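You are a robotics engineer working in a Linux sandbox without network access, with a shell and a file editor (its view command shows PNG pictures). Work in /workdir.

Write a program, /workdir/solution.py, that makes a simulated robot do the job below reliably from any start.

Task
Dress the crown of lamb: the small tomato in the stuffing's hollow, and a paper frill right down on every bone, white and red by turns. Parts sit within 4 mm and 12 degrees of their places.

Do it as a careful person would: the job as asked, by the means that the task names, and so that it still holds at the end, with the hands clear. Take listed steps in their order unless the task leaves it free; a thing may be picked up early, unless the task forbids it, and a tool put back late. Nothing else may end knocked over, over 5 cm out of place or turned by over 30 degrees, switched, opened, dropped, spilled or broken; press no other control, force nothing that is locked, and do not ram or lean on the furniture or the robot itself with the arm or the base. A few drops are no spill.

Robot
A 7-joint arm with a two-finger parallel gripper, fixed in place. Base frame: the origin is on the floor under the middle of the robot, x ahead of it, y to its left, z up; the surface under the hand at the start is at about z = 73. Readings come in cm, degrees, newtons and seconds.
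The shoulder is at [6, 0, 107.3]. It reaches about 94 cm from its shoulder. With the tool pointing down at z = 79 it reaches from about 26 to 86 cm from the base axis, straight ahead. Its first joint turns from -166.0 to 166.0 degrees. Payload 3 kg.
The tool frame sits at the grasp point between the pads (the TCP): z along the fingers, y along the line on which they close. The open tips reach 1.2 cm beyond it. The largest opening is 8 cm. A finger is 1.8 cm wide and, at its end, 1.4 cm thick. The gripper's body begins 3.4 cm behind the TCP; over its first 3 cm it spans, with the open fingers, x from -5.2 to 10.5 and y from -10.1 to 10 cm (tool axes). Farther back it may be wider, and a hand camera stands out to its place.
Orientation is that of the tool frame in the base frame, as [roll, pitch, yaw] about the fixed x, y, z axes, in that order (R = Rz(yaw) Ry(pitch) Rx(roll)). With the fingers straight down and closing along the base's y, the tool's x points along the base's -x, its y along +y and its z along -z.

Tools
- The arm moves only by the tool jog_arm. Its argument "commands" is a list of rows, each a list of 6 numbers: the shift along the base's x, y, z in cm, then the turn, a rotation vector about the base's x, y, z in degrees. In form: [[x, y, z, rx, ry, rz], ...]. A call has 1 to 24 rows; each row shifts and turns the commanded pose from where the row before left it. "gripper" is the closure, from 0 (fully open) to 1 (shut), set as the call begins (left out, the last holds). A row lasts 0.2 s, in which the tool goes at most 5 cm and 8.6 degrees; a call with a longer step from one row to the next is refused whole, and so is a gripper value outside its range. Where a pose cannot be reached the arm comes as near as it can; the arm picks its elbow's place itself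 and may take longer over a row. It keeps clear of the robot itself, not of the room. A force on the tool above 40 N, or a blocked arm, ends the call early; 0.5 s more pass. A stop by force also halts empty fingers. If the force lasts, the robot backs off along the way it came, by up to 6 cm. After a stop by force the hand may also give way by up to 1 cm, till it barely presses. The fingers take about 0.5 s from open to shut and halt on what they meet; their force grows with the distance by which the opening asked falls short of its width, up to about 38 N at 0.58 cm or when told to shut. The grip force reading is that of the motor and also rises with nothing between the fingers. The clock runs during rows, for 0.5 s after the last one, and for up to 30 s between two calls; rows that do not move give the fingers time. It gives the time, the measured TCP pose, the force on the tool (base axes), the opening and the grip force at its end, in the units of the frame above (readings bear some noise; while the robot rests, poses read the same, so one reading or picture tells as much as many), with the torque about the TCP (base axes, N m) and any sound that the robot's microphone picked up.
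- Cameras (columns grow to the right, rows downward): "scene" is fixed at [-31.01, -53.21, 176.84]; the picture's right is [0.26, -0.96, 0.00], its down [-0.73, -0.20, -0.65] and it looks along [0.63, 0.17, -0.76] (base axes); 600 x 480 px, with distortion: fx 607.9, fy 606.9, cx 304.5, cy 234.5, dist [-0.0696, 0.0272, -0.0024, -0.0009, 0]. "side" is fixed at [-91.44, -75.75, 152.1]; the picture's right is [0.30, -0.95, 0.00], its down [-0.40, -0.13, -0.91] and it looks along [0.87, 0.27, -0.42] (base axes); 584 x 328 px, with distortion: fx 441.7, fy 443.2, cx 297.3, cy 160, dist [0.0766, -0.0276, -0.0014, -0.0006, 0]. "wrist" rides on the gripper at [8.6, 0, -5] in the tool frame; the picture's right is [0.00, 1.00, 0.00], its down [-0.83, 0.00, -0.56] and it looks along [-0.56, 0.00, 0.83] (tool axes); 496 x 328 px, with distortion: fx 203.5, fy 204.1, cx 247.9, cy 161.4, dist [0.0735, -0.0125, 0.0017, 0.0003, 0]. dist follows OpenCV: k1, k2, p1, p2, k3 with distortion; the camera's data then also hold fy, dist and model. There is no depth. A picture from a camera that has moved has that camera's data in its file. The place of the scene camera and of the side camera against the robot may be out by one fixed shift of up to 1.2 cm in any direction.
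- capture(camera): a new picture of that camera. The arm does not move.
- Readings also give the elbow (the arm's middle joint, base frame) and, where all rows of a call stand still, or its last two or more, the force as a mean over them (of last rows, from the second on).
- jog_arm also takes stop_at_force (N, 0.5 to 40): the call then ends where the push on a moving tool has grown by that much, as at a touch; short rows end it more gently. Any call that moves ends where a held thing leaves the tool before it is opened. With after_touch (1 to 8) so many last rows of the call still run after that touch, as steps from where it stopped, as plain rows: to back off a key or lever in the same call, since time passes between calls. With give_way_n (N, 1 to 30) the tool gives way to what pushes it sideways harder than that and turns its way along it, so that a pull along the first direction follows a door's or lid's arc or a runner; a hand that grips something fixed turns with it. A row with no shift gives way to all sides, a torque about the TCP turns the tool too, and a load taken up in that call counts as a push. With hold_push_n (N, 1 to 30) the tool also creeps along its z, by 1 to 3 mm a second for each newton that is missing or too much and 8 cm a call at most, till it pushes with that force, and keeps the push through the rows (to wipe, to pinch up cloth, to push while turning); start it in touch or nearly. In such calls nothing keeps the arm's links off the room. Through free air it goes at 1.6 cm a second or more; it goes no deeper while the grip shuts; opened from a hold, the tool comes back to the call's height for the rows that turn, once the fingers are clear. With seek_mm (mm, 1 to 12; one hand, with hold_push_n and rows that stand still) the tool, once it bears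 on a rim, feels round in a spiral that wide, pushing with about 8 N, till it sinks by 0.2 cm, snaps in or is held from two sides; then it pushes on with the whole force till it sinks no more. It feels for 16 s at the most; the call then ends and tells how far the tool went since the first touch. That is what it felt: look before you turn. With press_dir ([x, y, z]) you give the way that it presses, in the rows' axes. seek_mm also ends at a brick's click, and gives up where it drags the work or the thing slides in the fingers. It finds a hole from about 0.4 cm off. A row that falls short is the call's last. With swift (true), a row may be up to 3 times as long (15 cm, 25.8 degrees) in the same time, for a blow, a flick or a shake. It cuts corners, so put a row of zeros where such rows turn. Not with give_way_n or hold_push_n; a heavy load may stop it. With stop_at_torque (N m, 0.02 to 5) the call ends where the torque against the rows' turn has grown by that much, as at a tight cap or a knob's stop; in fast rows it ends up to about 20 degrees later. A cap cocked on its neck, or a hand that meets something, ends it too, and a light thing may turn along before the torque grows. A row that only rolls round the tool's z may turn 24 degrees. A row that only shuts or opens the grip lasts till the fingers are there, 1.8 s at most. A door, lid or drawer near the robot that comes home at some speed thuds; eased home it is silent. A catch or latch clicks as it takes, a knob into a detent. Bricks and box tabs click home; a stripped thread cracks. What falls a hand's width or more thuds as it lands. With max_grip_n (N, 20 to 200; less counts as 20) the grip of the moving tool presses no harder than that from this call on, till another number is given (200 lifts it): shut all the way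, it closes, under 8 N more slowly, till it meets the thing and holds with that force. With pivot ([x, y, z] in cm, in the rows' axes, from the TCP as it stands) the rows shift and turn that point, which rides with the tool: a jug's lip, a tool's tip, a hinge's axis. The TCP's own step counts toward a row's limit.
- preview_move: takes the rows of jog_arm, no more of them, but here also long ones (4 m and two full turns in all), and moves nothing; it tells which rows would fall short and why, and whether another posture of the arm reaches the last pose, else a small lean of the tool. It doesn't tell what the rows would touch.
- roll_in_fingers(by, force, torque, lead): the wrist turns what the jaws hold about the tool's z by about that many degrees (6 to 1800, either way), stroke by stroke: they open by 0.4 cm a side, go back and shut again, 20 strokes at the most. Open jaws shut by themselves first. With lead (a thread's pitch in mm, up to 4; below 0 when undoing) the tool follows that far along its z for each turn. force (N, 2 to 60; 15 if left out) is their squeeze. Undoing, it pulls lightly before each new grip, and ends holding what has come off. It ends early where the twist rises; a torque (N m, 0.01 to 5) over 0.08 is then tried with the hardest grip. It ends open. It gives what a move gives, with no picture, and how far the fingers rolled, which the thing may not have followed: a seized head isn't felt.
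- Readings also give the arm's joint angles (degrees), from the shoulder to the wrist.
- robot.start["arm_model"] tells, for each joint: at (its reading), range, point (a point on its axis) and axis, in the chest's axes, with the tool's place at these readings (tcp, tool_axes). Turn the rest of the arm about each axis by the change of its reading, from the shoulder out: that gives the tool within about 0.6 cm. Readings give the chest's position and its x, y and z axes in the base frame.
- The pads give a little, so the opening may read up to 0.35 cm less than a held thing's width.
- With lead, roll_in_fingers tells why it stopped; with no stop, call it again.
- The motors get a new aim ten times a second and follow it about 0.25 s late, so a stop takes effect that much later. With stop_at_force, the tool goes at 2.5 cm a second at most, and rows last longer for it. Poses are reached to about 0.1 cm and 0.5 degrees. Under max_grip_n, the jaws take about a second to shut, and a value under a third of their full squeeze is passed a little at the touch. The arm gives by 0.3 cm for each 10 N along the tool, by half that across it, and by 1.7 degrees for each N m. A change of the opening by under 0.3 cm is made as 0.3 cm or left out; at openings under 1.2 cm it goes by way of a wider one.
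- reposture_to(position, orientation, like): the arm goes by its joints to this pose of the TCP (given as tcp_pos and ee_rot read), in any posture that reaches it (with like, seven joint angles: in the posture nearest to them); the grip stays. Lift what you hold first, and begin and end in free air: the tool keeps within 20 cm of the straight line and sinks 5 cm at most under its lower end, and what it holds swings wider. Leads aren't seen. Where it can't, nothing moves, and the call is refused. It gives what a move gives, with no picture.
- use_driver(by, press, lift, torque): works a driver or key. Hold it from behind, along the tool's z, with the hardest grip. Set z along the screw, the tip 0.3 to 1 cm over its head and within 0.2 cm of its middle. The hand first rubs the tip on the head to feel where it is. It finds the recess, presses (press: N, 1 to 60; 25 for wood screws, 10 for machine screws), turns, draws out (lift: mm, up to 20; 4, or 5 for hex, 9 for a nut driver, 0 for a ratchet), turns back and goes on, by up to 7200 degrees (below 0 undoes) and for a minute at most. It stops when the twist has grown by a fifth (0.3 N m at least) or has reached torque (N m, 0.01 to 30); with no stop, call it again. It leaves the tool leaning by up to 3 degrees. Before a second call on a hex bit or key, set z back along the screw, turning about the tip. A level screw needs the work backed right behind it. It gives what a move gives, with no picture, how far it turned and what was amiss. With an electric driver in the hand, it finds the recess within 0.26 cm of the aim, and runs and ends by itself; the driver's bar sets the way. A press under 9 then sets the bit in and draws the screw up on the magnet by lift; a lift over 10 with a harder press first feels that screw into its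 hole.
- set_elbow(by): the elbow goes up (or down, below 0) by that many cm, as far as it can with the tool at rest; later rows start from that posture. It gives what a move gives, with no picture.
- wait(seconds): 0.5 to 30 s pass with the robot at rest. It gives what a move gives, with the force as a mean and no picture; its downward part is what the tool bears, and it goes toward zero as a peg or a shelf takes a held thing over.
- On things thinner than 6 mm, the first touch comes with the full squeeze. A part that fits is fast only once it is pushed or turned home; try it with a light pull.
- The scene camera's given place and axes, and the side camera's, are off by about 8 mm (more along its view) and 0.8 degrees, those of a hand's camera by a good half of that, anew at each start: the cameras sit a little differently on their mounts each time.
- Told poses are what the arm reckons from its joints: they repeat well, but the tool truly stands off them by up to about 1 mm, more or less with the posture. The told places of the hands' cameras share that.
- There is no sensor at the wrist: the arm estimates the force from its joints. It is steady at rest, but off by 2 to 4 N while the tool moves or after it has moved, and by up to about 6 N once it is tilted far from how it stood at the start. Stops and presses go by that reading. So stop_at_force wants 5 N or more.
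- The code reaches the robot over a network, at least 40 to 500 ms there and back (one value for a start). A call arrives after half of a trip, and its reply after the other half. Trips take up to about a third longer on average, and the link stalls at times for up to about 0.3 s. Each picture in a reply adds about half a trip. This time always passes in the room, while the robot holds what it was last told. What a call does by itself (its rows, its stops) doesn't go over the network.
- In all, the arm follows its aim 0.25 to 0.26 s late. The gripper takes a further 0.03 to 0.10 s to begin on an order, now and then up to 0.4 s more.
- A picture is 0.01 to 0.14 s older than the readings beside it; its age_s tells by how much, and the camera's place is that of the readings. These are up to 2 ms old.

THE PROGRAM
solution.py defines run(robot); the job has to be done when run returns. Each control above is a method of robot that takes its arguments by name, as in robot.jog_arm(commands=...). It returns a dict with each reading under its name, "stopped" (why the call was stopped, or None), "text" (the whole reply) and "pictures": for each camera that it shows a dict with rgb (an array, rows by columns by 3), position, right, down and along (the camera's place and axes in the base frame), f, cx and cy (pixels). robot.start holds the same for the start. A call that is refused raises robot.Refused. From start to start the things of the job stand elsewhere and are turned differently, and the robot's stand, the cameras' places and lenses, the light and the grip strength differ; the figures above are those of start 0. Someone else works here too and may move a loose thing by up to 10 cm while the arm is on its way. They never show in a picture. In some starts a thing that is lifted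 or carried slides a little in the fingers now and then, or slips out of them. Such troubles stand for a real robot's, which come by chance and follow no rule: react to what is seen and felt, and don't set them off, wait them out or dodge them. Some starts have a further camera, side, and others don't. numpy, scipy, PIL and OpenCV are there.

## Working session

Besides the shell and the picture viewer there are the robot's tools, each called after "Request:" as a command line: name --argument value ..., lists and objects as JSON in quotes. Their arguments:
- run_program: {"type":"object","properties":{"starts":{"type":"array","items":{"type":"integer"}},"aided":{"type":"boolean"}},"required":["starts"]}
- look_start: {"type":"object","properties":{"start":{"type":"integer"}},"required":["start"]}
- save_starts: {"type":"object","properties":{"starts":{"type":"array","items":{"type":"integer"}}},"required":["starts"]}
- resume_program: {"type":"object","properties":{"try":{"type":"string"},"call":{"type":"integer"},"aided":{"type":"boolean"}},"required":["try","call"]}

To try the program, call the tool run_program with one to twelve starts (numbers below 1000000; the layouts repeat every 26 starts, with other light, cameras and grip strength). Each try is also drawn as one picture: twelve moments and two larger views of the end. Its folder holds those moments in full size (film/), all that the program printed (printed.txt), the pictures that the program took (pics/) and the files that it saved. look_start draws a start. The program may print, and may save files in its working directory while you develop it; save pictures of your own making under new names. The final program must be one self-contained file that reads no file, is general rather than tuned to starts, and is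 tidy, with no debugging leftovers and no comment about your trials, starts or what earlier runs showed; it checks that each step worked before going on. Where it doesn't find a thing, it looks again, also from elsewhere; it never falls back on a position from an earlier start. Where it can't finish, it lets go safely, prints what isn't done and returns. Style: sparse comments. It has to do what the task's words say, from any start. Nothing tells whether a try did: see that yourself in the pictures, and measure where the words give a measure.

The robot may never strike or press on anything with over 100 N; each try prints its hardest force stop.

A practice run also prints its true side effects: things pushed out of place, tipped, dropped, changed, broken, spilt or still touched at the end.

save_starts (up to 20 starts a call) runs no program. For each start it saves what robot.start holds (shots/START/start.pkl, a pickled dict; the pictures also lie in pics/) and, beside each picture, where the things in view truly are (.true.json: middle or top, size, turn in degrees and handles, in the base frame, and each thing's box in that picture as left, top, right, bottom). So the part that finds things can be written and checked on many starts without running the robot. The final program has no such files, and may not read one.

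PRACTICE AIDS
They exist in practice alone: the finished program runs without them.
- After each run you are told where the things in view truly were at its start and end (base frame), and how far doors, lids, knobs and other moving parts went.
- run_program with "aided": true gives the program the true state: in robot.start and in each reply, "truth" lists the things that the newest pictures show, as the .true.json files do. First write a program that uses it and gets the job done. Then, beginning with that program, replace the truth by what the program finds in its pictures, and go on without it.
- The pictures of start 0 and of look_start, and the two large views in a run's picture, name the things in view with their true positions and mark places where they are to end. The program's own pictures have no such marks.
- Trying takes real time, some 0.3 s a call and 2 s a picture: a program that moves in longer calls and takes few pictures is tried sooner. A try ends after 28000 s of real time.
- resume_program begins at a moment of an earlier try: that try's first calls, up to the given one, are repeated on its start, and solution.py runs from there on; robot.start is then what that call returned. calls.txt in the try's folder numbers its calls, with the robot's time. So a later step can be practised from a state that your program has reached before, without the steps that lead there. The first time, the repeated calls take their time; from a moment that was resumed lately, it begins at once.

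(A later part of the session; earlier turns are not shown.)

```bash
cd /workdir && cat src/e_room.py src/f_chain.py src/g_space.py src/h_arm.py
```

```text
class Level:
    def __init__(self, height):
        self.height = height

    def distance(self, points):
        return points[..., 2] - self.height


class Upright:
    """A wall or a leaning card that rises from a straight line on the table."""

    def __init__(self, point, facing, ends, views, crown):
        self.point, self.along = point, np.cross(UP, facing)
        self.normal, self.ends, self.behind = facing, (-np.inf, np.inf), WALL_GAP
        along, up = np.meshgrid(np.arange(max(ends[0], -30), min(ends[1], 30), 0.4), np.arange(3, 18, 0.4))
        best = 0.75
        for lean in np.radians(np.arange(0, 50, 2)):
            slope = np.cos(lean) * UP - np.sin(lean) * facing
            match = likeness(point + along[..., None] * self.along + up[..., None] * slope, views, crown)
            if match > best:
                best, self.normal, self.ends, self.behind = match, np.cross(self.along, slope), ends, 0

    def distance(self, points):
        offset = points - self.point
        along, ahead = offset @ self.along, offset @ self.normal + self.behind
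        beside = np.maximum(self.ends[0] - along, along - self.ends[1])
        return np.hypot(np.maximum(ahead, 0), np.maximum(beside, 0)) + np.minimum(np.maximum(ahead, beside), 0)


def likeness(sheet, views, crown):
    """How well the views agree on a print that lies on this sheet of points."""
    prints = []
    for view in views:
        uv = view.project(sheet)
        light = sample(view.light, uv)
        prints.append(((view.shows(uv) & ~crown.hides(view.at, sheet)) * (blur(light, 1) - blur(light, 5))).ravel())
    prints = np.array(prints)
    products, powers = prints @ prints.T, prints ** 2 @ (prints != 0).T
    pairs = np.triu_indices(len(views), 1)
    return products[pairs].sum() / (np.sqrt(powers * powers.T)[pairs].sum() + 0.002 * prints.shape[1])


class Room:
    """The bare table round the crown, and the uprights that bound it."""
    STEP = 0.5

    def __init__(self, views, crown, shoulder):
        span = np.arange(-60, 60.1, self.STEP)
        self.cells = crown.platter + np.stack([*np.meshgrid(span, span, indexing='ij'), np.zeros((len(span),) * 2)], -1)
        off_platter = norm(self.cells - crown.platter) > PLATTER_RADIUS + 1
        wood = weights = slope = 0
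        for view in views:
            uv = view.project(self.cells)
            seen = view.shows(uv) & ~crown.hides(view.at, self.cells) & off_platter
            weight = ndi.binary_erosion(seen, iterations=2) * unit(view.at - self.cells)[..., 2] ** 3
            warmth = blur(sample(np.minimum(view.warm, 1.1), uv), 0.8)
            rise = np.stack([*np.gradient(warmth), np.zeros(seen.shape)], -1) / 0.07
            slope = slope + (weight / np.maximum(norm(rise), 1))[..., None] * rise
            wood, weights = wood + weight * sample(view.wood, uv), weights + weight
        self.seen = weights > 0.04
        self.bare = self.seen & (wood > 0.6 * weights)
        self.slope = slope / (weights[..., None] + 0.01)
        self.uprights = [Upright(point, facing, ends, views, crown) for point, facing, ends in self.borders()
                         if min((shoulder - point) @ facing, (crown.platter - point) @ facing) > PLATTER_RADIUS - 1]

    def look_up(self, grid, points):
        index = np.round((points - self.cells[0, 0])[..., :2] / self.STEP).astype(int)
        return grid[tuple(np.moveaxis(np.clip(index, 0, len(grid) - 1), -1, 0))]

    def borders(self):
        """Long straight lines at which the wood ends: a point, the direction toward the wood, and the two ends."""
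        strong = norm(self.slope) > 0.6
        points, inward = self.cells[strong], unit(self.slope[strong])
        facings = level(np.arange(0.0, 360))
        for _ in range(10):
            bins = np.round((points - self.cells[0, 0]) @ facings.T + 200).astype(int)
            aligned = facings @ inward.T > 0.96
            votes = [np.bincount(column[chosen], minlength=400) for column, chosen in zip(bins.T, aligned)]
            angle, offset = np.unravel_index(np.argmax(votes), (360, 400))
            on = (bins[:, angle] == offset) & aligned[angle]
            if on.sum() < 50:
                return
            for _ in range(3):
                point = points[on].mean(0)
                facing = np.linalg.svd(points[on, :2] - point[:2], full_matrices=False)[2][1]
                facing = np.append(facing * np.sign(facing @ facings[angle, :2]), 0)
                on = (abs((points - point) @ facing) < 1.3) & (inward @ facing > 0.93)
            points, inward = points[~on], inward[~on]
            along = np.arange(-60, 60.0, self.STEP)
            line = point + along[:, None] * np.cross(UP, facing)
            present = self.look_up(self.slope, line) @ facing > 0.4
            runs, _ = ndi.label(~ndi.binary_opening(self.look_up(self.seen, line) & ~present, iterations=4))
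            lengths = np.bincount(runs, present & (runs > 0)) * self.STEP
            span = along[runs == lengths.argmax()]
            if lengths.max() > 25:
                yield point, facing, (span[0], span[-1])


class Board:
    """The board with pegs on which the frills are kept."""

    def __init__(self, values):
        self.middle, self.axes = np.append(values[:2], TABLE), turn(values[2] * UP)

    def outline(self):
        normals = np.repeat(level(np.arange(0.0, 360, 90)), 12, 0)
        square = normals + np.tile(np.linspace(-0.9, 0.9, 12), 4)[:, None] * np.cross(UP, normals)
        return self.middle + (square + UP) * [*BOARD_HALF, BOARD_TOP] @ self.axes.T, normals @ self.axes.T

    def balls(self):
        pegs = np.array([[x, y, z] for x, y in PEG_GRID for z in (PEG_TOP - 1, PEG_TOP - 0.3)])
        return self.middle + pegs @ self.axes.T, np.full(len(pegs), 0.4)

    def distance(self, points):
        beyond = abs((points - self.middle) @ self.axes) - [*BOARD_HALF, BOARD_TOP]
        return norm(np.maximum(beyond, 0)) + np.minimum(beyond.max(-1), 0)


def find_board(views, crown, near):
    """The board as a rectangle that is lighter than what lies round it; None if none stands out."""
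    span = np.arange(-28, 28.1, 0.5)
    cells = np.append(near[:2], TABLE + BOARD_TOP) + grid(span, span, [0.0]).reshape(len(span), len(span), 3)
    slope = weights = 0
    for view in views:
        uv = view.project(cells)
        wooden = view.shows(uv) & (sample(view.wood, uv) > 0.5) & ~crown.hides(view.at, cells)
        weight = ndi.binary_erosion(wooden) * unit(view.at - cells)[..., 2] ** 3
        rise = np.stack(np.gradient(blur(sample(view.light, uv), 0.7)), -1) / 0.06
        slope, weights = slope + (weight / np.maximum(norm(rise), 1))[..., None] * rise, weights + weight
    slope = slope / (weights[..., None] + 0.1)
    best, values = 0.3, None
    shifts = grid(np.arange(-26, 27), np.arange(-26, 27))
    for angle in np.arange(0.0, 180, 2):
        points, normals = Board([0, 0, angle]).outline()
        index = np.round(2 * points[:, :2]).astype(int) + shifts[:, None] + len(span) // 2
        sides = -(slope[index[..., 0], index[..., 1]] * normals[:, :2]).sum(-1).reshape(len(shifts), 4, -1).mean(-1)
        score = np.sort(sides, 1) @ [0.3, 0.3, 0.2, 0.2]
        if score.max() > best:
            best, values = score.max(), np.append(near[:2] + shifts[np.argmax(score)] / 2, angle)
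    find_board.best = best
    return None if values is None else Board(values)


class Chain:
    """Kinematics of the arm, for many postures at once."""

    def __init__(self, start):
        model, chest = start['arm_model'], np.array(start['chest position'], float)
        self.home = np.array(model['at'], float)
        self.limits = np.array(model['range'], float) + [5, -5]
        self.limits[3, 0] = 36
        self.points = np.array(model['point'], float) + chest
        self.axes = unit(model['axis'])
        self.tcp = np.array(model['tcp'], float) + chest
        self.tool = Rotation.from_matrix(np.array(model['tool_axes'], float).T).as_matrix()
        self.shoulder = self.points[0]
        self.skew = np.cross(np.eye(3), self.axes[:, None])

    def forward(self, joints):
        """Tool place and orientation, and each joint's point and axis."""
        angles = np.radians(joints - self.home)[..., None, None]
        turns = np.eye(3) + np.sin(angles) * self.skew + (1 - np.cos(angles)) * (self.skew @ self.skew)
        total, place = np.eye(3), np.broadcast_to(self.shoulder, (len(joints), 3))
        points, axes = [], []
        for i, after in enumerate([*self.points[1:], self.tcp]):
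            total = total @ turns[:, i]
            points.append(place)
            axes.append(total @ self.axes[i])
            place = place + total @ (after - self.points[i])
        return place, total @ self.tool, np.stack(points, 1), np.stack(axes, 1)

    def inverse(self, places, turns, seed=None):
        """Elbow-up postures for the poses, and whether each pose is reached."""
        joints = self.guess(places, turns) if seed is None else np.array(np.broadcast_to(seed, (len(places), 7)))
        busy, reached = np.arange(len(places)), np.zeros(len(places), bool)
        for _ in range(30):
            q = joints[busy]
            place, tool, points, axes = self.forward(q)
            error = np.hstack([places[busy] - place, 20 * np.radians(turn_between(tool, turns[busy]))])
            done = norm(error) < 0.03
            reached[busy[done]] = True
            jacobian = np.concatenate([np.cross(axes, place[:, None] - points), 20 * axes], 2)
            normal = jacobian @ np.swapaxes(jacobian, 1, 2) + 1.5 * np.eye(7)
            pull = jacobian @ error[..., None]
            normal[:, 2, 2] += 400
            pull[:, 2, 0] -= 400 * np.radians(q[:, 2])
            step = np.degrees(np.linalg.solve(normal, pull)[..., 0])
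            step *= np.minimum(1, 25 / np.maximum(abs(step).max(1, keepdims=True), 1e-9))
            busy = busy[~done]
            joints[busy] = np.clip((q + step)[~done], *self.limits.T)
            if not len(busy):
                break
        return joints, reached

    def guess(self, places, turns):
        heading = bearing(places - self.shoulder)
        roll = bearing(np.stack([turns[:, 1, 1] - turns[:, 0, 0], -turns[:, 1, 0] - turns[:, 0, 1]], -1))
        joints = np.tile([0.0, 30, 0, 100, 0, 50, 0], (len(places), 1))
        joints[:, 0], joints[:, 6] = heading, wrap(heading - roll + 45) - 45
        return joints

    def balls(self, joints):
        """The wrist, forearm and elbow as balls: centres and radii."""
        place, tool, points, axes = self.forward(joints)
        wrist, along, across = points[:, 5], axes[:, 4], axes[:, 5]
        elbow, neck = points[:, 3], place - 21 * tool[..., 2]
        balls = [(wrist - across, 5.6), (wrist + 7.3 * across, 6.0), (wrist + 7.5 * across - 7 * along, 5.2),
                 (wrist + 6 * across - 13 * along, 5.5), (wrist + 2 * across - 19 * along, 6.2),
                 (wrist - 26 * along, 6.5), (elbow, 11.0), (neck, 5.0), ((neck + wrist) / 2, 5.2),
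                 (neck - 4.5 * tool[..., 2], 5.4)]
        return np.stack([b[0] for b in balls], 1), np.array([b[1] for b in balls])


def strain(joints):
    """How near each posture is to a stretched or folded elbow, a straight wrist or the end of the last joint."""
    elbow, wrist, roll = joints[:, 3], joints[:, 5], joints[:, 6]
    parts = [(55 - elbow) / 25, (elbow - 145) / 15, (25 - abs(wrist)) / 18, (abs(roll + 45) - 140) / 25]
    return (np.maximum(parts, 0) ** 2).sum(0)


def box_distance(points, boxes):
    """Signed distance from each point to the nearest of the boxes."""
    beyond = np.maximum(boxes[:, 0] - points[:, None], points[:, None] - boxes[:, 1])
    return (norm(np.maximum(beyond, 0)) + np.minimum(beyond.max(-1), 0)).min(1)


class Space:
    """Solids and balls that the hand and the arm have to keep clear of."""
    FAR = 5.0

    def __init__(self, chain, solids, balls=()):
        self.chain, self.solids = chain, solids
        column = chain.shoulder * [1, 1, 0] + np.outer(np.arange(76.0, 116, 8), UP), np.full(5, 12.0)
        self.centres, self.radii = (np.concatenate(part) for part in zip(column, *balls))
        ends = corners(HAND_BOXES)
        self.hand_points = np.concatenate([ends.reshape(-1, 3)] + [ends[:2].reshape(-1, 3) * [1, share, 1]
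                                                                   for share in (0.15, 0.45, 0.75)])

    def from_solids(self, points):
        return np.min([solid.distance(points) for solid in self.solids], 0)

    def hand_room(self, places, turns, gaps, held=None):
        """For each pose the clearance of the fingers, and that of the hand with what it holds."""
        gaps = np.broadcast_to(gaps, len(places))
        boxes = HAND_BOXES if held is None else np.concatenate([HAND_BOXES, [held]])
        points = self.hand_points if held is None else np.concatenate([self.hand_points, corners(held)])
        shut = finger_corners(0)[[0, 3, 4, 7]].reshape(-1, 3)
        tips = shut + gaps[:, None, None] / 2 * np.outer(np.repeat([1, -1], 16), [0, 1, 0])
        back = np.swapaxes(turns, 1, 2)
        fingers = np.minimum(self.from_solids(places[:, None] + tips @ back).min(1), self.FAR)
        hand = np.minimum(self.from_solids(places[:, None] + points @ back).min(1), self.FAR)
        outside = np.maximum(np.maximum(places.min(0) - self.centres, self.centres - places.max(0)), 0)
        near = norm(outside) - self.radii < 23
        local, radii = (self.centres[near] - places[:, None]) @ turns, self.radii[near]
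        close = (abs(local - [2.9, 0, -5.5]) < np.add.outer(radii + self.FAR, [8.2, 10.5, 10.5])).all(-1)
        pose, ball = np.nonzero(close)
        local = local[close]
        np.minimum.at(hand, pose, box_distance(local, boxes) - radii[ball])
        local[:, 1] = abs(local[:, 1]) - gaps[pose] / 2
        close = norm(local) - radii[ball] < 8
        np.minimum.at(fingers, pose[close], box_distance(local[close], FINGER_BOXES) - radii[ball[close]])
        return fingers, hand

    def arm_room(self, joints):
        centres, radii = self.chain.balls(joints)
        apart = cdist(centres.reshape(-1, 3), self.centres[5:]) - self.radii[5:]
        from_balls = apart.min(1, initial=99).reshape(len(joints), -1)
        return (np.minimum(self.from_solids(centres), from_balls) - radii).min(1)

    def room(self, joints, gap, held=None):
        places, turns, _, _ = self.chain.forward(joints)
        return np.minimum(np.minimum(*self.hand_room(places, turns, gap, held)), self.arm_room(joints))

    def between(self, start, end, step=2.0):
        """Postures from one to another, so close that no part of the hand goes much over a step."""
        places, turns, _, _ = self.chain.forward(np.linspace(start, end, 9))
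        way = norm(np.diff(places, axis=0)) + 0.22 * norm(turn_between(turns[:-1], turns[1:]))
        return np.linspace(start, end, int(8 * way.max() / step) + 2)

    def route(self, start, goal, gap, held=None):
        """Postures that lead from start to goal through free air, rising where they have to."""
        ends = np.array([start, goal])
        places, turns, _, _ = self.chain.forward(ends)
        end_room = self.room(ends, gap, held)
        inward = unit((self.chain.shoulder - places) * [1, 1, 0])

        def free(stops):
            path = np.concatenate([self.between(a, b) for a, b in zip(stops, stops[1:])])
            from_ends = norm(self.chain.forward(path)[0][:, None] - places)
            wanted = np.minimum((end_room - 0.25 + 0.12 * from_ends).min(1), 2.0)
            return (self.room(path, gap, held) >= wanted).all()

        if free(ends):
            return ends
        for pull in (0, 8, 18):
            for height in TABLE + np.array([12, 17, 22, 27, 33, 40]):
                rise = np.outer(np.maximum(height - places[:, 2], 2), UP)
                above, reached = self.chain.inverse(places + rise + pull * inward, turns, ends)
                if reached.all() and free([start, *above, goal]):
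                    return [start, *above, goal]
        raise Trouble('no free way leads there')


class Arm:
    """The robot's controls, with its last readings."""

    def __init__(self, robot):
        self.robot, self.chain = robot, Chain(robot.start)
        self.note(robot.start)
        view = View(robot.start['pictures']['wrist'])
        self.eye_at, self.eye_axes = (view.at - self.place) @ self.turn, self.turn.T @ view.axes
        self.lens, self.mount = view, np.zeros(6)

    def note(self, reply):
        self.place = np.array(reply['tcp_pos'], float)
        self.turn = Rotation.from_euler('xyz', reply['ee_rot'], degrees=True).as_matrix()
        self.joints, self.gap = np.array(reply['joint angles'], float), reply['finger_gap']
        self.stopped = bool(reply.get('stopped'))

    def posture(self):
        return self.chain.inverse(self.place[None], self.turn[None])[0][0]

    def follow(self, places, turns, **options):
        """Go through the poses, one to a row; False if the arm was stopped."""
        places, turns = np.concatenate([[self.place], places]), np.concatenate([[self.turn], turns])
        rows = np.hstack([np.diff(places, axis=0), turn_between(turns[:-1], turns[1:])]).tolist()
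        for first in range(0, len(rows), 24):
            self.note(self.robot.jog_arm(commands=rows[first:first + 24], **options))
            if self.stopped:
                return False
        return True

    def straight(self, place, tool=None, step=2.0, **options):
        swing = turn_between(self.turn, self.turn if tool is None else tool)
        count = int(max(norm(place - self.place) / step, norm(swing) / min(4 * step, 6))) + 1
        shares = np.arange(1, count + 1)[:, None] / count
        return self.follow(self.place + shares * (place - self.place), turn(shares * swing) @ self.turn, **options)

    def settle(self, place, tool):
        for _ in range(2):
            if norm(place - self.place) > 0.06 or norm(turn_between(self.turn, tool)) > 0.35:
                self.straight(place, tool)
        if norm(place - self.place) > 0.3 or norm(turn_between(self.turn, tool)) > 1.5:
            raise Trouble('the arm did not reach its place')

    def travel(self, space, place, tool, held=None):
        goal, reached = self.chain.inverse(place[None], tool[None])
        if not reached[0]:
            raise Trouble('a place is out of reach')
        self.centre_elbow(space, held)
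        stops = space.route(self.posture(), goal[0], self.gap, held)
        legs = [space.between(a, b, 0.5) for a, b in zip(stops, stops[1:])]
        places, turns, _, _ = self.chain.forward(np.concatenate(legs))
        keep = spaced(places, turns)
        places[-1], turns[-1] = place, tool
        if not self.follow(places[keep], turns[keep]) or norm(place - self.place) > 2:
            raise Trouble('the arm was stopped on its way')
        self.centre_elbow(space, held)

    def centre_elbow(self, space, held):
        """Bring the arm back to the posture that the clearances were reckoned for."""
        postures = np.array([self.joints, self.posture()])
        actual, wanted = self.chain.balls(postures)[0]
        if norm(actual - wanted).max() < 5 and abs(self.joints[2]) < 40:
            return
        room = space.room(np.linspace(*postures, 12), self.gap, held)
        if room.min() > 1.5:
            angles = Rotation.from_matrix(self.turn).as_euler('xyz', degrees=True)
            try:
                self.note(self.robot.reposture_to(position=self.place.tolist(), orientation=angles.tolist(),
                                                  like=postures[1].tolist()))
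            except self.robot.Refused:
                pass

    def grip(self, gap):
        self.note(self.robot.jog_arm(commands=[[0.0] * 6] * 4, gripper=float(np.clip(1 - gap / 8, 0, 1))))

    def look(self, camera='wrist'):
        view = View(self.robot.capture(camera=camera)['pictures'][camera])
        if camera == 'wrist':
            view.correct(self.mount)
            view.hide(finger_corners(self.gap) @ self.turn.T + self.place, 7)
        return view

    def tool_for_eye(self, eyes, axes):
        turns = axes @ self.eye_axes.T
        return eyes - turns @ self.eye_at, turns


def spaced(places, turns):
    """Indices of poses that lie at most one row's step apart."""
    keep, last = [], 0
    for index in range(1, len(places) - 1):
        pause = norm(places[index + 1] - places[index]) < 1e-6
        if pause or norm(places[index + 1] - places[last]) > 4 or norm(turn_between(turns[last], turns[index + 1])) > 7.5:
            keep += [index] * (1 + pause)
            last = index
    return keep + [len(places) - 1] * 2
```

```bash
cd /workdir && cat src/i_scene.py src/j_plan.py dev/spy.py dev/survey.py t_plan.py data.py
```

```text
class Scene:
    """What is known of the table, and the looking that keeps it up to date."""

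    def __init__(self, arm):
        self.arm, self.chain = arm, arm.chain
        self.crown = self.room = self.board = self.wood = self.clutter = self.tomato = None
        self.loose, self.seated = [], {}

    def space(self, without=None):
        solids = [Level(TABLE + CLUTTER_HEIGHT if self.clutter is None else TABLE)]
        solids += (self.room.uprights if self.room else []) + [thing for thing in (self.crown, self.board) if thing]
        things = [self.crown, self.board, self.tomato, *self.loose, *self.seated.values()]
        balls = [thing.balls() for thing in things if thing and thing is not without]
        return Space(self.chain, solids, balls + ([] if self.clutter is None else [self.clutter]))

    def wanted(self, colour):
        """How many things of a colour are not yet in place."""
        if colour == 'tomato':
            return int(self.tomato is None)
        return 6 - sum(frill.colour == colour for frill in self.seated.values())

    def lying(self, colour):
        return [thing for thing in self.loose if thing.colour == colour]

    def missing(self, colour):
        return self.wanted(colour) > len(self.lying(colour))

    def look(self):
        view = self.arm.look()
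        if self.wood:
            view.sort_colours(self.wood)
        return view

    def spot_crown(self):
        """Rough place of the crown; the hand is turned aside for another look if need be."""
        arm = self.arm
        views = [View(picture) for picture in arm.robot.start['pictures'].values()]
        place, tool = arm.place, arm.turn
        for swing in (-15, 15, -30, None):
            spot, score = max(map(spot_crown, views), key=lambda found: found[1])
            if score > 0.5:
                return spot
            if swing is not None:
                arm.travel(self.space(), turn(swing * UP) @ place + 8 * UP, turn(swing * UP) @ tool)
                views = [arm.look('scene'), arm.look()]
        raise Trouble('the crown was not found')

    def find_crown(self):
        """Look at the crown from all round: where it stands, and what is on it."""
        arm, spot = self.arm, self.crown.platter if self.crown else self.spot_crown()
        heading = bearing(spot - self.chain.shoulder)
        arm.travel(self.space(), spot + 32 * UP, frame(-UP, -level(heading)))
        views = [self.look()]
        spot, _ = find_platter(views, spot, 12 if self.crown else 8)
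        for extra in (0, 35):
            for yaw, lean in ((-90, 0.15), (-20, -0.2), (20, 0.15), (90, 0.15), (165, 0.0)):
                ahead = level(heading + yaw + extra)
                arm.travel(self.space(), spot + 24 * UP, frame(lean * ahead - UP, -ahead))
                views.append(self.look())
            spot, _ = find_platter(views, spot, 3)
            crown, mount, share = calibrate(views, spot)
            note('crown', crown.values.round(2), mount.round(2), round(share, 2))
            if share > 0.6 or self.crown:
                break
        else:
            raise Trouble('the bones were not found')
        if self.room is None:
            self.crown = crown
            arm.mount, self.wood = mount, wood_warmth(views, crown)
            for view in views:
                view.sort_colours(self.wood)
            self.room = Room(views, crown, self.chain.shoulder)

    def stations(self, targets, distance, elevations):
        """Reachable and free poses from which the hand's camera looks at one of the targets."""
        index, azimuth, elevation, roll = grid(np.arange(len(targets)), np.arange(0.0, 360, 45), elevations,
                                               np.arange(0.0, 360, 45)).T
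        back = np.cos(np.radians(elevation))[:, None] * level(azimuth) + np.outer(np.sin(np.radians(elevation)), UP)
        eyes, axes = targets[index.astype(int)] + distance * back, frame(-back, level(roll))
        places, turns = self.arm.tool_for_eye(eyes, axes)
        good = np.flatnonzero(turns[:, 2, 2] < -0.65)
        joints, reached = self.chain.inverse(places[good], turns[good])
        usable = reached & (strain(joints) < 1) & (self.space().room(joints, self.arm.gap) > 2)
        return eyes[good[usable]], axes[good[usable]], joints[usable]

    def effort(self, joints):
        return 0.006 * abs(joints - self.arm.joints).max(1) + strain(joints)

    def look_from(self, eye, axes):
        self.arm.travel(self.space(), *self.arm.tool_for_eye(eye, axes))
        return self.look()

    def look_beside(self, view):
        """Two more pictures, from a step to the side and a step up or down in the picture."""
        arm, space, others = self.arm, self.space(), []
        place, tool = arm.place, arm.turn
        for side in unit(view.axes.T[:2] * [1, 1, 0]):
            places = place + np.outer([2.5, -2.5], side)
            joints, reached = self.chain.inverse(places, np.array([tool, tool]), arm.joints)
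            arm.straight(places[np.argmax(np.minimum(space.room(joints, arm.gap), 3) + 3 * reached - strain(joints))])
            others.append(self.look())
        return others

    def covers(self, eye, axes, points):
        """Whether a camera at this pose would show each point well."""
        local = (points - eye) @ axes
        x, y = (local[:, :2] / np.maximum(local[:, 2:], 0.1)).T
        inside = (abs(x) < 0.9) & (y > -0.6) & ((y < 0.15) | ((y < 0.6) & (abs(x) < 0.15)))
        return inside & (unit(eye - points)[:, 2] > 0.75) & ~self.crown.hides(eye, points)

    def table_spots(self, step):
        """Places on the table, within the arm's reach, at which a thing may lie."""
        span = np.arange(-46, 46.1, step)
        spots = self.crown.platter + grid(span, span, [0.0])
        radius = norm(spots - self.crown.platter)
        open_table = ndi.binary_dilation(self.room.bare, iterations=6)
        good = (radius > 9) & ((radius < 15) | (radius < 48) & self.room.look_up(open_table, spots))
        good &= norm((spots - self.chain.shoulder)[:, :2]) < 93
        for upright in self.room.uprights:
            good &= upright.distance(spots) > 0
        return spots[good]

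    def tour(self):
        """Pictures of the table, each from where most is to be seen that the earlier ones left out."""
        cells = self.table_spots(3) + 3 * UP
        need = np.exp(-norm(cells - self.crown.middle) / 40)
        eyes, axes, joints = self.stations(self.table_spots(11.5), 32, [68.0, 86.0])
        cover = np.array([self.covers(eye, tool, cells) for eye, tool in zip(eyes, axes)]).reshape(-1, len(cells))
        unused = np.ones(len(eyes), bool)
        while unused.any():
            best = np.argmax(np.where(unused, cover @ need / need.sum() - 0.05 * self.effort(joints), -9))
            need, unused = need * np.where(cover[best], 0.3, 1), unused & (norm(eyes - eyes[best]) > 8)
            yield self.look_from(eyes[best], axes[best])

    def find_loose(self):
        """Find the things that are not yet in place, and what else stands about."""
        mains, views, points, examined = [], [], np.zeros((0, 3)), []
        self.arm.grip(8)
        for view in self.tour():
            others = self.look_beside(view)
            mains, views = mains + [view], views + [view, *others]
            points = np.concatenate([points, raised_points(view, others)])
            if len(mains) not in (8, 12, 16):
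                continue
            self.loose = [thing for thing in self.loose if len(mains) > 8]
            guesses = self.take_stock(mains, views, points)
            self.map_clutter(views, points)
            for guess in guesses:
                fresh = all(norm(guess.head - head) > 2 for head in examined)
                if fresh and len(examined) < len(mains) and self.missing(guess.colour) and not overlap(guess, self.loose):
                    examined.append(guess.head)
                    self.examine(guess)
            self.map_clutter(views, points)
            if len(mains) == 16 or not any(map(self.missing, COLOURS)):
                return

    def open_spots(self, spots):
        """Those of the spots at which the middle of a loose thing could be."""
        crown, height = self.crown, spots[:, 2] - TABLE
        spots = spots[(height > 0.9) & ((height < 6.5) | (height < 14) & (norm((spots - crown.middle)[:, :2]) < 7))]
        for solid in (crown, *self.room.uprights):
            spots = spots[solid.distance(spots) > 0.3]
        for thing in filter(None, (crown, self.tomato, *self.seated.values(), *self.loose)):
            spots = spots[away_from(spots, *thing.balls()) > 0.6]
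        return spots

    def take_stock(self, mains, views, points):
        """Note the things that the views leave no doubt of, and give the doubtful ones."""
        spots = snapped((snapped(points, 1.0)[:, None] + grid(*[np.arange(-1, 1.1, 0.5)] * 3)).reshape(-1, 3), 0.5)
        spots = self.open_spots(spots)
        heads = blobs(mains, self.crown, spots, [view.colours['red'] for view in mains], HEAD_RADIUS)
        near = self.board.middle if self.board else np.median(heads or [self.crown.middle], 0)
        self.board, guesses = find_board(mains, self.crown, near), []
        for colour in filter(self.missing, COLOURS):
            for thing, share in find_things(colour, mains, views, self.crown, self.board, self.open_spots(spots)):
                if thing.sure and self.missing(colour) and not overlap(thing, self.loose):
                    self.loose.append(thing)
                else:
                    guesses.append(thing)
                note('  ', colour, thing.middle.round(1), thing.axis.round(2), round(share, 2), thing.sure)
        return guesses

    def examine(self, guess):
        """Look at a doubtful thing from near by and from three sides, and note it if it is one."""
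        for distance in (19, 24, 30):
            eyes, axes, joints = self.stations(guess.middle[None], distance, [55.0, 68.0, 82.0])
            free = np.array([not self.crown.hides(eye, guess.inside()).any() for eye in eyes], bool)
            rays = unit(eyes - guess.middle)
            if free.any() and (rays[free] @ rays[free].T).min() < 0.85:
                break
        else:
            return
        views, apart = [], np.where(free, 0.6, -9)
        for _ in range(3):
            best = np.argmax(apart + 0.3 * rays[:, 2] - 0.15 * self.effort(joints))
            views.append(self.look_from(eyes[best], axes[best]))
            apart = np.minimum(apart, norm(rays - rays[best]))
        spots = self.open_spots(guess.head + grid(*[np.arange(-3.2, 3.3, 0.4)] * 3))
        for thing, share in find_things(guess.colour, views, views, self.crown, self.board, spots)[:1]:
            note('  examined', thing.colour, thing.middle.round(1), thing.axis.round(2), round(share, 2))
            if share > 0.35 and not overlap(thing, self.loose):
                self.loose.append(thing)

    def map_clutter(self, views, points):
        """Columns of balls under the raised points that no known thing accounts for."""
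        crown = self.crown
        points = points[(norm((points - crown.platter)[:, :2]) > PLATTER_RADIUS + 1.5) & (points[:, 2] > TABLE + 0.8)]
        for thing in self.loose:
            points = points[away_from(points, *thing.balls()) > 1.8]
        for solid in filter(None, [self.board, *self.room.uprights]):
            points = points[solid.distance(points) > 2.8]
        wooden = seen = 0
        for view in views:
            uv = view.project(points)
            shown = view.shows(uv) & ~crown.hides(view.at, points)
            wooden, seen = wooden + shown * sample(view.wood, uv), seen + shown
        points = points[(wooden < 0.6 * seen) | (points[:, 2] < TABLE + 2.2)]
        points = points[cKDTree(points).query_ball_point(points, 1.5, return_length=True) > 15]
        columns = snapped((snapped(points, 1.4)[:, None] - np.outer(np.arange(0, 21, 1.4), UP)).reshape(-1, 3), 1.4)
        columns = columns[columns[:, 2] > TABLE]
        self.clutter = columns, np.full(len(columns), 0.9)

    def free_spots(self, count):
        """Places on bare wood, in easy reach and well clear of everything, to put a thing down."""
        space, spots = self.space(), self.table_spots(2)
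        spots = spots[self.room.look_up(ndi.binary_erosion(self.room.bare, iterations=8), spots)]
        clear = away_from(spots + 2 * UP, space.centres, space.radii)
        if self.board:
            clear = np.minimum(clear, self.board.distance(spots))
        score = np.minimum(clear, 11) + 0.3 * np.minimum(space.from_solids(spots + 24 * UP), 24)
        score -= 0.25 * abs(norm((spots - self.chain.shoulder)[:, :2]) - 54)
        chosen, free = [], clear > 5
        while free.any() and len(chosen) < count:
            chosen.append(spots[np.argmax(np.where(free, score, -np.inf))])
            free &= norm(spots - chosen[-1]) > 12
        return chosen


class Grip:
    """A way to hold a thing: its axes and the place of its head in the tool frame, and the openings of the fingers."""

    def __init__(self, axes, head, shut, taking, leaving, cost):
        self.axes, self.head, self.cost = axes, head, cost
        self.shut, self.taking, self.leaving = shut, taking, leaving

    def held(self, thing, place, tool):
        """The thing as it sits in a hand at this pose."""
        return thing.put(place + tool @ self.head, tool @ self.axes[:, 2])

    def box(self, thing):
        centres, radii = self.held(thing, np.zeros(3), np.eye(3)).balls()
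        return np.array([(centres - radii[:, None]).min(0), (centres + radii[:, None]).max(0)])


def side_grip(angle, beyond, below_head, shut, taking, leaving, cost):
    """Pads on two sides, with the fingers at an angle to the thing's axis and the thing beyond the pads' middle."""
    axis = turn([0, -angle, 0]) @ -UP
    return Grip(frame(axis, [0, 1, 0]), beyond * UP + below_head * axis, [shut], taking, leaving,
                cost + 0.2 * (angle / 45) ** 2)


def skew_grip(axes, beyond):
    """A frill pinched aslant, by its head or, at a great skew, from end to end; good only for moving it aside."""
    axis = axes[:, 2]
    facing, skew = np.array([0, np.copysign(1, axis[1]), 0]), abs(axis[1])
    head, width = np.array([-0.75 * skew * np.sign(axis[0]), 0, beyond]) * [-1, 1, 1], 2.6
    if skew > 0.7:
        ends = np.array([-HEAD_AT * axis - TUBE_RADIUS * unit(facing - skew * axis), 0.95 * facing])
        head, width = beyond * UP - ends.mean(0), (ends[1] - ends[0]) @ facing
    cost = 1 + beyond + 1.5 * skew + 9 * (0.67 < skew < 0.85)
    return Grip(axes, head, width - np.array([0.15, 0.45, 0.75]), width + 0.9, width + 1.3, cost)


ANGLES = [sign * angle for angle in (10, 20, 30, 37.5, 45, 52.5, 60, 75, 90) for sign in (1, -1)]
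TOMATO_GRIPS = [side_grip(angle, beyond, 0, 4.3, 6.5, 5.5, 0) for angle in (0, -15, 15, -30, 30) for beyond in (0.5, 0.8)]
FRILL_GRIPS = [side_grip(angle, beyond, 0, 2.22, 4.0, 3.6, beyond / 4) for angle in [0, *ANGLES] for beyond in (0, 0.6)]
FRILL_GRIPS += [side_grip(angle, 0.7, 2.0, 1.38, 3.6, 3.6, 0.4) for angle in ANGLES if abs(angle) > 40]


def shortfall(room, ample):
    return np.maximum(1 - room / ample, 0) ** 2


def pose_costs(space, places, turns, gaps, way):
    """How tight or strained each pose is, with the straight way out of it; infinite where it cannot be had."""
    costs = np.where(turns[:, 2, 2] < -0.4, 0.1 * (1 + turns[:, 2, 2]), np.inf)
    fingers, hand = np.full((2, len(places)), space.FAR)
    for distance in (0, 1.2, 3, LIFT):
        live = np.flatnonzero(np.isfinite(costs))
        if len(live):
            room = space.hand_room(places[live] + distance * way, turns[live], gaps[live])
            fingers[live], hand[live] = np.minimum([fingers[live], hand[live]], room)
            costs[(fingers < 0.08) | (hand < 0.25)] = np.inf
    costs += 1.5 * shortfall(fingers, 0.9) + 2 * shortfall(hand, 1.8)
    joints = np.zeros((len(places), 7))
    for distance in (0, LIFT):
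        live = np.flatnonzero(np.isfinite(costs))
        if len(live):
            joints[live], reached = space.chain.inverse(places[live] + distance * way, turns[live],
                                                        joints[live] if distance else None)
            room = space.arm_room(joints[live])
            costs[live] += np.where(reached & (room > 0.5), shortfall(room, 4) + strain(joints[live]) / 2, np.inf)
    return costs


class Options:
    """For each grip the best pose of the hand that holds a thing at its place."""

    def __init__(self, space, thing, grips, way=UP, taking=True, spins=np.arange(0.0, 360, 7.5)):
        self.thing, self.grips, self.way = thing, grips, way
        turns = frame(thing.axis, square_to(thing.axis, spins)) @ np.array([[grip.axes.T] for grip in grips])
        places = thing.head - np.einsum('gsij,gj->gsi', turns, [grip.head for grip in grips])
        gaps = np.repeat([grip.taking if taking else grip.leaving for grip in grips], len(spins))
        costs = pose_costs(space, places.reshape(-1, 3), turns.reshape(-1, 3, 3), gaps, way).reshape(len(grips), -1)
        best = np.arange(len(grips)), costs.argmin(1)
        self.costs, self.places, self.turns = costs[best] + [grip.cost / 2 for grip in grips], places[best], turns[best]


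def skew_options(space, frill):
    """The dozen best ways to pinch a frill that is in a tight corner."""
    yaw, lean, tip = grid(np.arange(0.0, 360, 7.5), np.arange(-48.0, 49, 6), [0, -12, 12, -28, 28]).T
    turns = frame(-UP, level(yaw)) @ turn(np.outer(lean, [0, 1, 0])) @ turn(np.outer(tip, [1, 0, 0]))
    own = frame(frill.axis, square_to(frill.axis, 0.0))
    grips = [skew_grip(tool.T @ own, beyond) for tool in turns for beyond in (0.5, 0.8)]
    costs = Options(space, frill, grips, spins=np.zeros(1)).costs + [grip.cost / 2 for grip in grips]
    return Options(space, frill, [grips[index] for index in np.argsort(costs)[:12]], spins=np.zeros(1))


class Move:
    """A thing taken from one place to another with one grip; the cost includes what then remains to be done."""

    def __init__(self, source, target, bone=None, remains=0.0):
        best = np.argmin(source.costs + target.costs)
        self.cost, self.grip, self.bone = source.costs[best] + target.costs[best] + remains, source.grips[best], bone
        self.thing, self.goal, self.way = source.thing, target.thing, target.way
        self.taken, self.left = ((options.places[best], options.turns[best]) for options in (source, target))


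def cheapest(moves):
    return min(moves, key=lambda move: move.cost)


def plan_tomato(scene):
    tomato = scene.lying('tomato')[0]
    space = scene.space(tomato)
    source = Options(space, tomato, TOMATO_GRIPS)
    return Move(source, Options(space, Tomato(scene.crown.hollow + DROP * UP), TOMATO_GRIPS, taking=False))


def open_bones(scene, colour):
    """The bare bones on which a frill of this colour would keep the colours by turns."""
    return [bone for bone in range(12) if bone not in scene.seated
            and all(((bone - other) % 2 == 0) == (frill.colour == colour) for other, frill in scene.seated.items())]


def rests(scene, colour, count):
    """A thing as it could be put down at free places: upright, and a frill also lying in several directions."""
    spots = scene.free_spots(count)
    if colour == 'tomato':
        return [Tomato(spot + TOMATO_MIDDLE * UP) for spot in spots]
    both = [Frill(colour, spot, level(heading)).rests(TABLE) for spot in spots for heading in np.arange(0.0, 360, 60)]
    return [standing for standing, _ in both[::6]] + [lying for _, lying in both]


def raised(thing):
    return thing.put(thing.head + DROP * UP, thing.axis)


def plan_frill(scene, colour):
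    """The easiest move of the best pairing of frills and bones; a frill that suits no bone is first put down anew."""
    crown, space, frills = scene.crown, scene.space(), scene.lying(colour)
    bones = {bone: Options(space, crown.frill(bone, colour), FRILL_GRIPS, crown.axes[bone], False)
             for bone in open_bones(scene, colour)}

    def onto_bones(source):
        return [Move(source, target, bone) for bone, target in bones.items()]

    sources = [Options(scene.space(frill), frill, FRILL_GRIPS) for frill in frills]
    direct = np.array([onto_bones(source) for source in sources])
    best = cheapest(direct[linear_sum_assignment([[min(move.cost, 5) for move in row] for row in direct])])
    if best.cost < 2.0:
        return best
    stages = []
    for rest in rests(scene, colour, 3):
        source = Options(space, rest, FRILL_GRIPS)
        onward = [Move(source, stage, None, remains) for stage, remains in stages if stage.thing.upright]
        stages.append((Options(space, raised(rest), FRILL_GRIPS), 1.5 + cheapest(onto_bones(source) + onward).cost))
    moves = [*direct.ravel()] + [Move(source, stage, None, remains) for source in sources for stage, remains in stages]
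    if cheapest(moves).cost > 6:
        for source in (skew_options(scene.space(frill), frill) for frill in frills):
            moves += [Move(source, Options(space, stage.thing, source.grips), None, remains) for stage, remains in stages]
    return cheapest(moves)


import pickle, time
class Spy:
    def __init__(s,robot): s.r=robot; s.start=robot.start; s.Refused=robot.Refused; s.log=[]; s.last=robot.start
    def __getattr__(s,name):
        def call(**kw):
            r=getattr(s.r,name)(**kw)
            if name=='capture': s.log.append(('',kw['camera'],r,s.last))
            elif 'tcp_pos' in r: s.last=r
            return r
        return call
    def save(s): pickle.dump((s.start,s.log),open('log.pkl','wb'))
def run(robot):
    robot=Spy(robot)
    try:
        arm=Arm(robot); sc=Scene(arm); sc.find_crown(); t=time.time()
        for v in sc.tour(8):
            p=arm.place
            arm.straight(p+2.5*v.axes[:,0]); sc.look()
            d=unit(v.axes[:,1]*[1,1,0]); arm.straight(p+2.5*d); sc.look()
        print(time.time()-t)
    finally: robot.save()
from data import *
import lay
class Fake:
    def __init__(s,start): s.start=start
def model(s):
    f=f'/workdir/models/{s}.pkl'
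    start,V,T,cr=ready(s); sc=Scene(Arm(Fake(start))); sc.crown=cr; sc.room=Room(V[:5],cr,sc.chain.shoulder)
    c=[t for t in T if 'lamb' in t['name']][0]; off=np.r_[cr.middle[:2]-c['centre'][:2],0]; X=level(c['yaw']+90.); Y=np.cross(UP,X); sc.M=np.array([X,Y,UP])
    F=[t for t in T if t['name']=='paper frill']; sc.board=find_board(V,cr,np.median([t['centre'] for t in F],0))
    for t in F:
        m=np.add(t['centre'],off); U=[v for v in V if v.shows(v.project(m)) and not cr.hides(v.at,m)]
        col='red' if np.median([sample(v.colours['red'],v.project(m)) for v in U])>0 else 'white'
        if not t['tilt']: fr=Frill(col,m+1.6*UP,UP)
        else:
            k=np.radians(t['tilt']); fr=max((Frill(col,m+1.6*a,a) for a in np.sin(k)*level(np.arange(0.,360,3))+np.cos(k)*UP),key=lambda f:sum(sample(blur(v.colours[col],2),v.project(f.inside())).mean() for v in U))
            g,sh=measured(fr,V,cr,sc.board); fr=g if sh>.3 else fr
        sc.loose.append(fr)
    sc.loose.append(Tomato(np.add([t for t in T if 'tomato' in t['name']][0]['centre'],off)))
    P=np.concatenate([grid(np.arange(-16,1.,1.4),np.arange(-50,-25,1.4),[.5,2.]),grid([6.3,7.5,8.7],[-28.8,-30,-31.2,-37,-38,-39.2],np.arange(1,16.5,1.4))])
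    sc.clutter=cr.middle+P@sc.M,np.full(len(P),.9)
    return sc
def tell(sc,m):
    g=m.grip; a=np.degrees(np.arctan2(g.axes[0,2],-g.axes[2,2])); tilt=lambda R:np.degrees(np.arccos(-R[2,2]))
    kind='skew%.0f'%np.degrees(np.arcsin(g.axes[1,2])) if len(g.shut)>1 else 'tube' if g.shut[0]<2 else 'head'
    return f"[{m.thing.colour[0]} {(sc.M@(m.thing.middle-sc.crown.middle))[:2].round(0)} {kind} a{a:.0f} t{tilt(m.taken[1]):.0f}/{tilt(m.left[1]):.0f} ->{m.bone if m.bone is not None else 'stand' if m.goal.upright else 'lay'} c{m.cost:.1f}]"
if __name__=='__main__':
  for s in [int(a) for a in sys.argv[1:]] or logs():
    sc=model(s); t0=time.time(); o=[]
    m=plan_tomato(sc); m.cost>1.6 and o.append(tell(sc,m)); sc.loose.remove(m.thing); sc.tomato=m.goal
    for col in ('white','red'):
        for k in range(14):
            if not sc.lying(col) or not sc.wanted(col): break
            m=plan_frill(sc,col)
            if m.cost>1.2: o.append(tell(sc,m))
            if not np.isfinite(m.cost): break
            sc.loose.remove(m.thing)
            if m.bone is None: sc.loose.append(m.goal.put(m.goal.head-DROP*UP,m.goal.axis))
            else: sc.seated[m.bone]=m.goal
    print(s,len(sc.seated),'%.0fs'%(time.time()-t0),' '.join(o),flush=True)
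from lib import *
def logs():
    out={}
    for f in sorted(glob.glob('/workdir/runs/0[01]*/log.pkl')):
        n=int(f.split('/')[-2][:3])
        if 9<=n<=12: out[int(f.split('start')[1].split('/')[0])]=f
    return dict(sorted(out.items()))
def load(f):
    start,log=pickle.load(open(f,'rb')); V=[]; T={}
    for name,cam,r,last in log:
        for t in r['truth']: T[(t['name'],tuple(t['centre']))]=t
        if cam!='wrist': continue
        v=View(r['pictures'][cam]); v.name=name
        R=Rotation.from_euler('xyz',last['ee_rot'],degrees=True).as_matrix(); v.tool=(np.array(last['tcp_pos']),R)
        v.hide(finger_corners(last['finger_gap'])@R.T+last['tcp_pos'],6); V.append(v)
    for t in start['truth']: T[(t['name'],tuple(t['centre']))]=t
    return start,V,list(T.values())
CAL=pickle.load(open('/workdir/calib.pkl','rb')) if os.path.exists('/workdir/calib.pkl') else {}
def ready(s):
    start,V,T=load(logs()[s]); cr=Crown(CAL[s][0])
    for v in V:
        v.correct(CAL[s][1]); v.hidden[:]=0; p,R=v.tool; v.hide(finger_corners(8)@R.T+p,6)
    return start,V,T,cr
def gray(a,lo,hi): return cv2.cvtColor(np.clip((a-lo)/(hi-lo)*255,0,255).astype('u1'),cv2.COLOR_GRAY2BGR)
def sheet(ims,cols,f='v/a.png',sc=1):
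    ims=list(ims)
    h=max(i.shape[0] for i in ims); w=max(i.shape[1] for i in ims)
    ims=[np.pad(i,((0,h-i.shape[0]),(0,w-i.shape[1]),(0,0))) for i in ims]
    while len(ims)%cols: ims.append(ims[0]*0)
    cv2.imwrite(f,cv2.resize(np.vstack([np.hstack(ims[i:i+cols]) for i in range(0,len(ims),cols)]),None,fx=sc,fy=sc,interpolation=cv2.INTER_AREA))
_ready=ready
def ready(s):
    start,V,T,cr=_ready(s); w=wood_warmth(V[:5],cr)
    for v in V: v.sort_colours(w)
    return start,V,T,cr

def survey(f):
    start,log=pickle.load(open(f,'rb')); V=[]; T={}
    for name,cam,r,last in log:
        for t in r.get('truth',[]): T[(t['name'],tuple(t['centre']))]=t
        if cam!='wrist': continue
        v=View(r['pictures'][cam]); R=Rotation.from_euler('xyz',last['ee_rot'],degrees=True).as_matrix(); v.tool=(np.array(last['tcp_pos']),R); v.gap=last['finger_gap']; V.append(v)
    for t in start.get('truth',[]): T[(t['name'],tuple(t['centre']))]=t
    cf=f[:-4]+'.cal'
    if not os.path.exists(cf):
        for v in V[:6]: v.hide(finger_corners(8)@v.tool[1].T+v.tool[0],7)
        spot,_=find_platter(V[:6],V[1].tool[0]*[1,1,0]+TABLE*UP,3); cr,m,sh=calibrate(V[:6],spot); pickle.dump((cr.values,m,sh),open(cf,'wb'))
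    cv,m,sh=pickle.load(open(cf,'rb')); cr=Crown(cv)
    for v in V:
        v.correct(m); v.hidden[:]=0; v.hide(finger_corners(v.gap)@v.tool[1].T+v.tool[0],7)
    w=wood_warmth(V[:6],cr)
    for v in V: v.sort_colours(w)
    return start,V,list(T.values()),cr
```

View /workdir/start0/pics/000_scene.png

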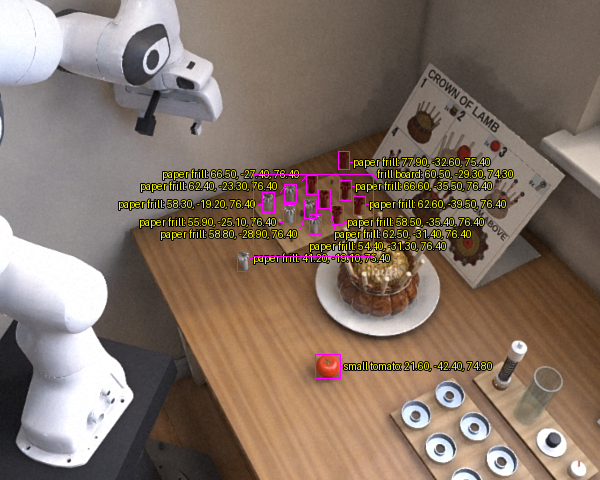

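```bash
cd /workdir && ls runs runs/005_start9 runs/005_start9/pics | head -120; cat shots/0/pics/*scene*.true.json | head -c 1800; cat mont.py
```

```text
runs:
003_start23
004_start9
005_start9
006_start9
007_start23
009_start12
009_start7
010_start0
010_start1
010_start10
010_start11
010_start13
010_start2
010_start3
010_start4
010_start5
010_start6
010_start8
010_start9
011_start15
011_start22
011_start23
011_start24
011_start25
011_start6
012_start14
012_start16
012_start17
012_start18
012_start19
012_start20
012_start21
012_start38
013_start12
013_start5
014_start18
014_start20
014_start23
015_start18
015_start20
015_start23

runs/005_start9:
calls.txt
film
film.png
log.pkl
pics
printed.txt
solution.py

runs/005_start9/pics:
000_scene.json
000_scene.png
000_side.json
000_side.png
000_wrist.json
000_wrist.png
003_wrist.json
003_wrist.png
011_wrist.json
011_wrist.png
016_wrist.json
016_wrist.png
019_wrist.json
019_wrist.png
031_wrist.json
031_wrist.png
036_wrist.json
036_wrist.png
040_wrist.json
040_wrist.png
049_wrist.json
049_wrist.png
051_wrist.json
051_wrist.png
054_wrist.json
054_wrist.png
057_wrist.json
057_wrist.png
058_scene.json
058_scene.png
{"time_s": 0.0, "things": [{"name": "paper frill", "centre": [58.3, -19.2, 76.4], "size": [2.6, 2.6, 4.8], "yaw": 45.0, "tilt": 0, "foot_top_z": [74.0, 78.8], "box": [262, 192, 274, 212]}, {"name": "paper frill", "centre": [66.5, -27.4, 76.4], "size": [2.6, 2.6, 4.8], "yaw": 45.0, "tilt": 0, "foot_top_z": [74.0, 78.8], "box": [306, 175, 317, 194]}, {"name": "paper frill", "centre": [55.9, -25.1, 76.4], "size": [2.6, 2.6, 4.8], "yaw": -147.0, "tilt": 0, "foot_top_z": [74.0, 78.8], "box": [283, 204, 295, 223]}, {"name": "paper frill", "centre": [62.5, -31.4, 76.4], "size": [2.6, 2.6, 4.8], "yaw": 45.0, "tilt": 0, "foot_top_z":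 [74.0, 78.8], "box": [318, 189, 330, 208]}, {"name": "paper frill", "centre": [41.2, -19.1, 75.4], "size": [2.6, 2.6, 4.8], "yaw": 36.0, "tilt": 0, "foot_top_z": [73.0, 77.8], "box": [237, 251, 249, 271]}, {"name": "paper frill", "centre": [58.5, -35.4, 76.4], "size": [2.6, 2.6, 4.8], "yaw": 45.0, "tilt": 0, "foot_top_z": [74.0, 78.8], "box": [331, 205, 343, 224]}, {"name": "paper frill", "centre": [62.4, -23.3, 76.4], "size": [2.6, 2.6, 4.8], "yaw": 45.0, "tilt": 0, "foot_top_z": [74.0, 78.8], "box": [284, 184, 296, 202]}, {"name": "paper frill", "centre": [77.9, -32.6, 75.4], "size": [2.6, 2.6, 4.8], "yaw": 125.0, "tilt": 0, "foot_top_z": [73.0, 77.8], "box": [338, 151, 349, 169]}, {"name": "paper frill", "centre": [58.8, -28.9, 76.4], "size": [2.6, 2.6, 4.8], "yaw": -11.0, "tilt": 0, "foot_top_z": [74.0, 78.8], "box": [304, 199, 316, 218]}, {"name": "paper frill", "centre": [66.6, -35.5, 76.4], "size": [2.6, 2.6, 4.8], "yaw": 45.0, "tilt": 0, "foot_top_z": [74.0, 78.8], "box": [339, 180, 351, 200]}, {"name": "paper frill", "centre": [54.4, -31.3, 76.4], "size": [2.6, 2.6, 4.8], "yaw": 45.0, "tilt": 0, "foot_top_z": [74.0, 78.8], "box": [309, 214,import sys,cv2,numpy as np
out=sys.argv[1]; cols=int(sys.argv[2]); sc=float(sys.argv[3]); ims=[]
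for f in sys.argv[4:]:
    im=cv2.imread(f); im=cv2.resize(im,None,fx=sc,fy=sc,interpolation=cv2.INTER_CUBIC)
    cv2.putText(im,f.split('/')[-1][:-4],(4,14),0,.5,(0,255,0),1); ims.append(im)
h=max(i.shape[0] for i in ims); w=max(i.shape[1] for i in ims)
ims=[np.pad(i,((0,h-i.shape[0]),(0,w-i.shape[1]),(0,0))) for i in ims]
while len(ims)%cols: ims.append(ims[0]*0)
cv2.imwrite(out,np.vstack([np.hstack(ims[i:i+cols]) for i in range(0,len(ims),cols)]))
```

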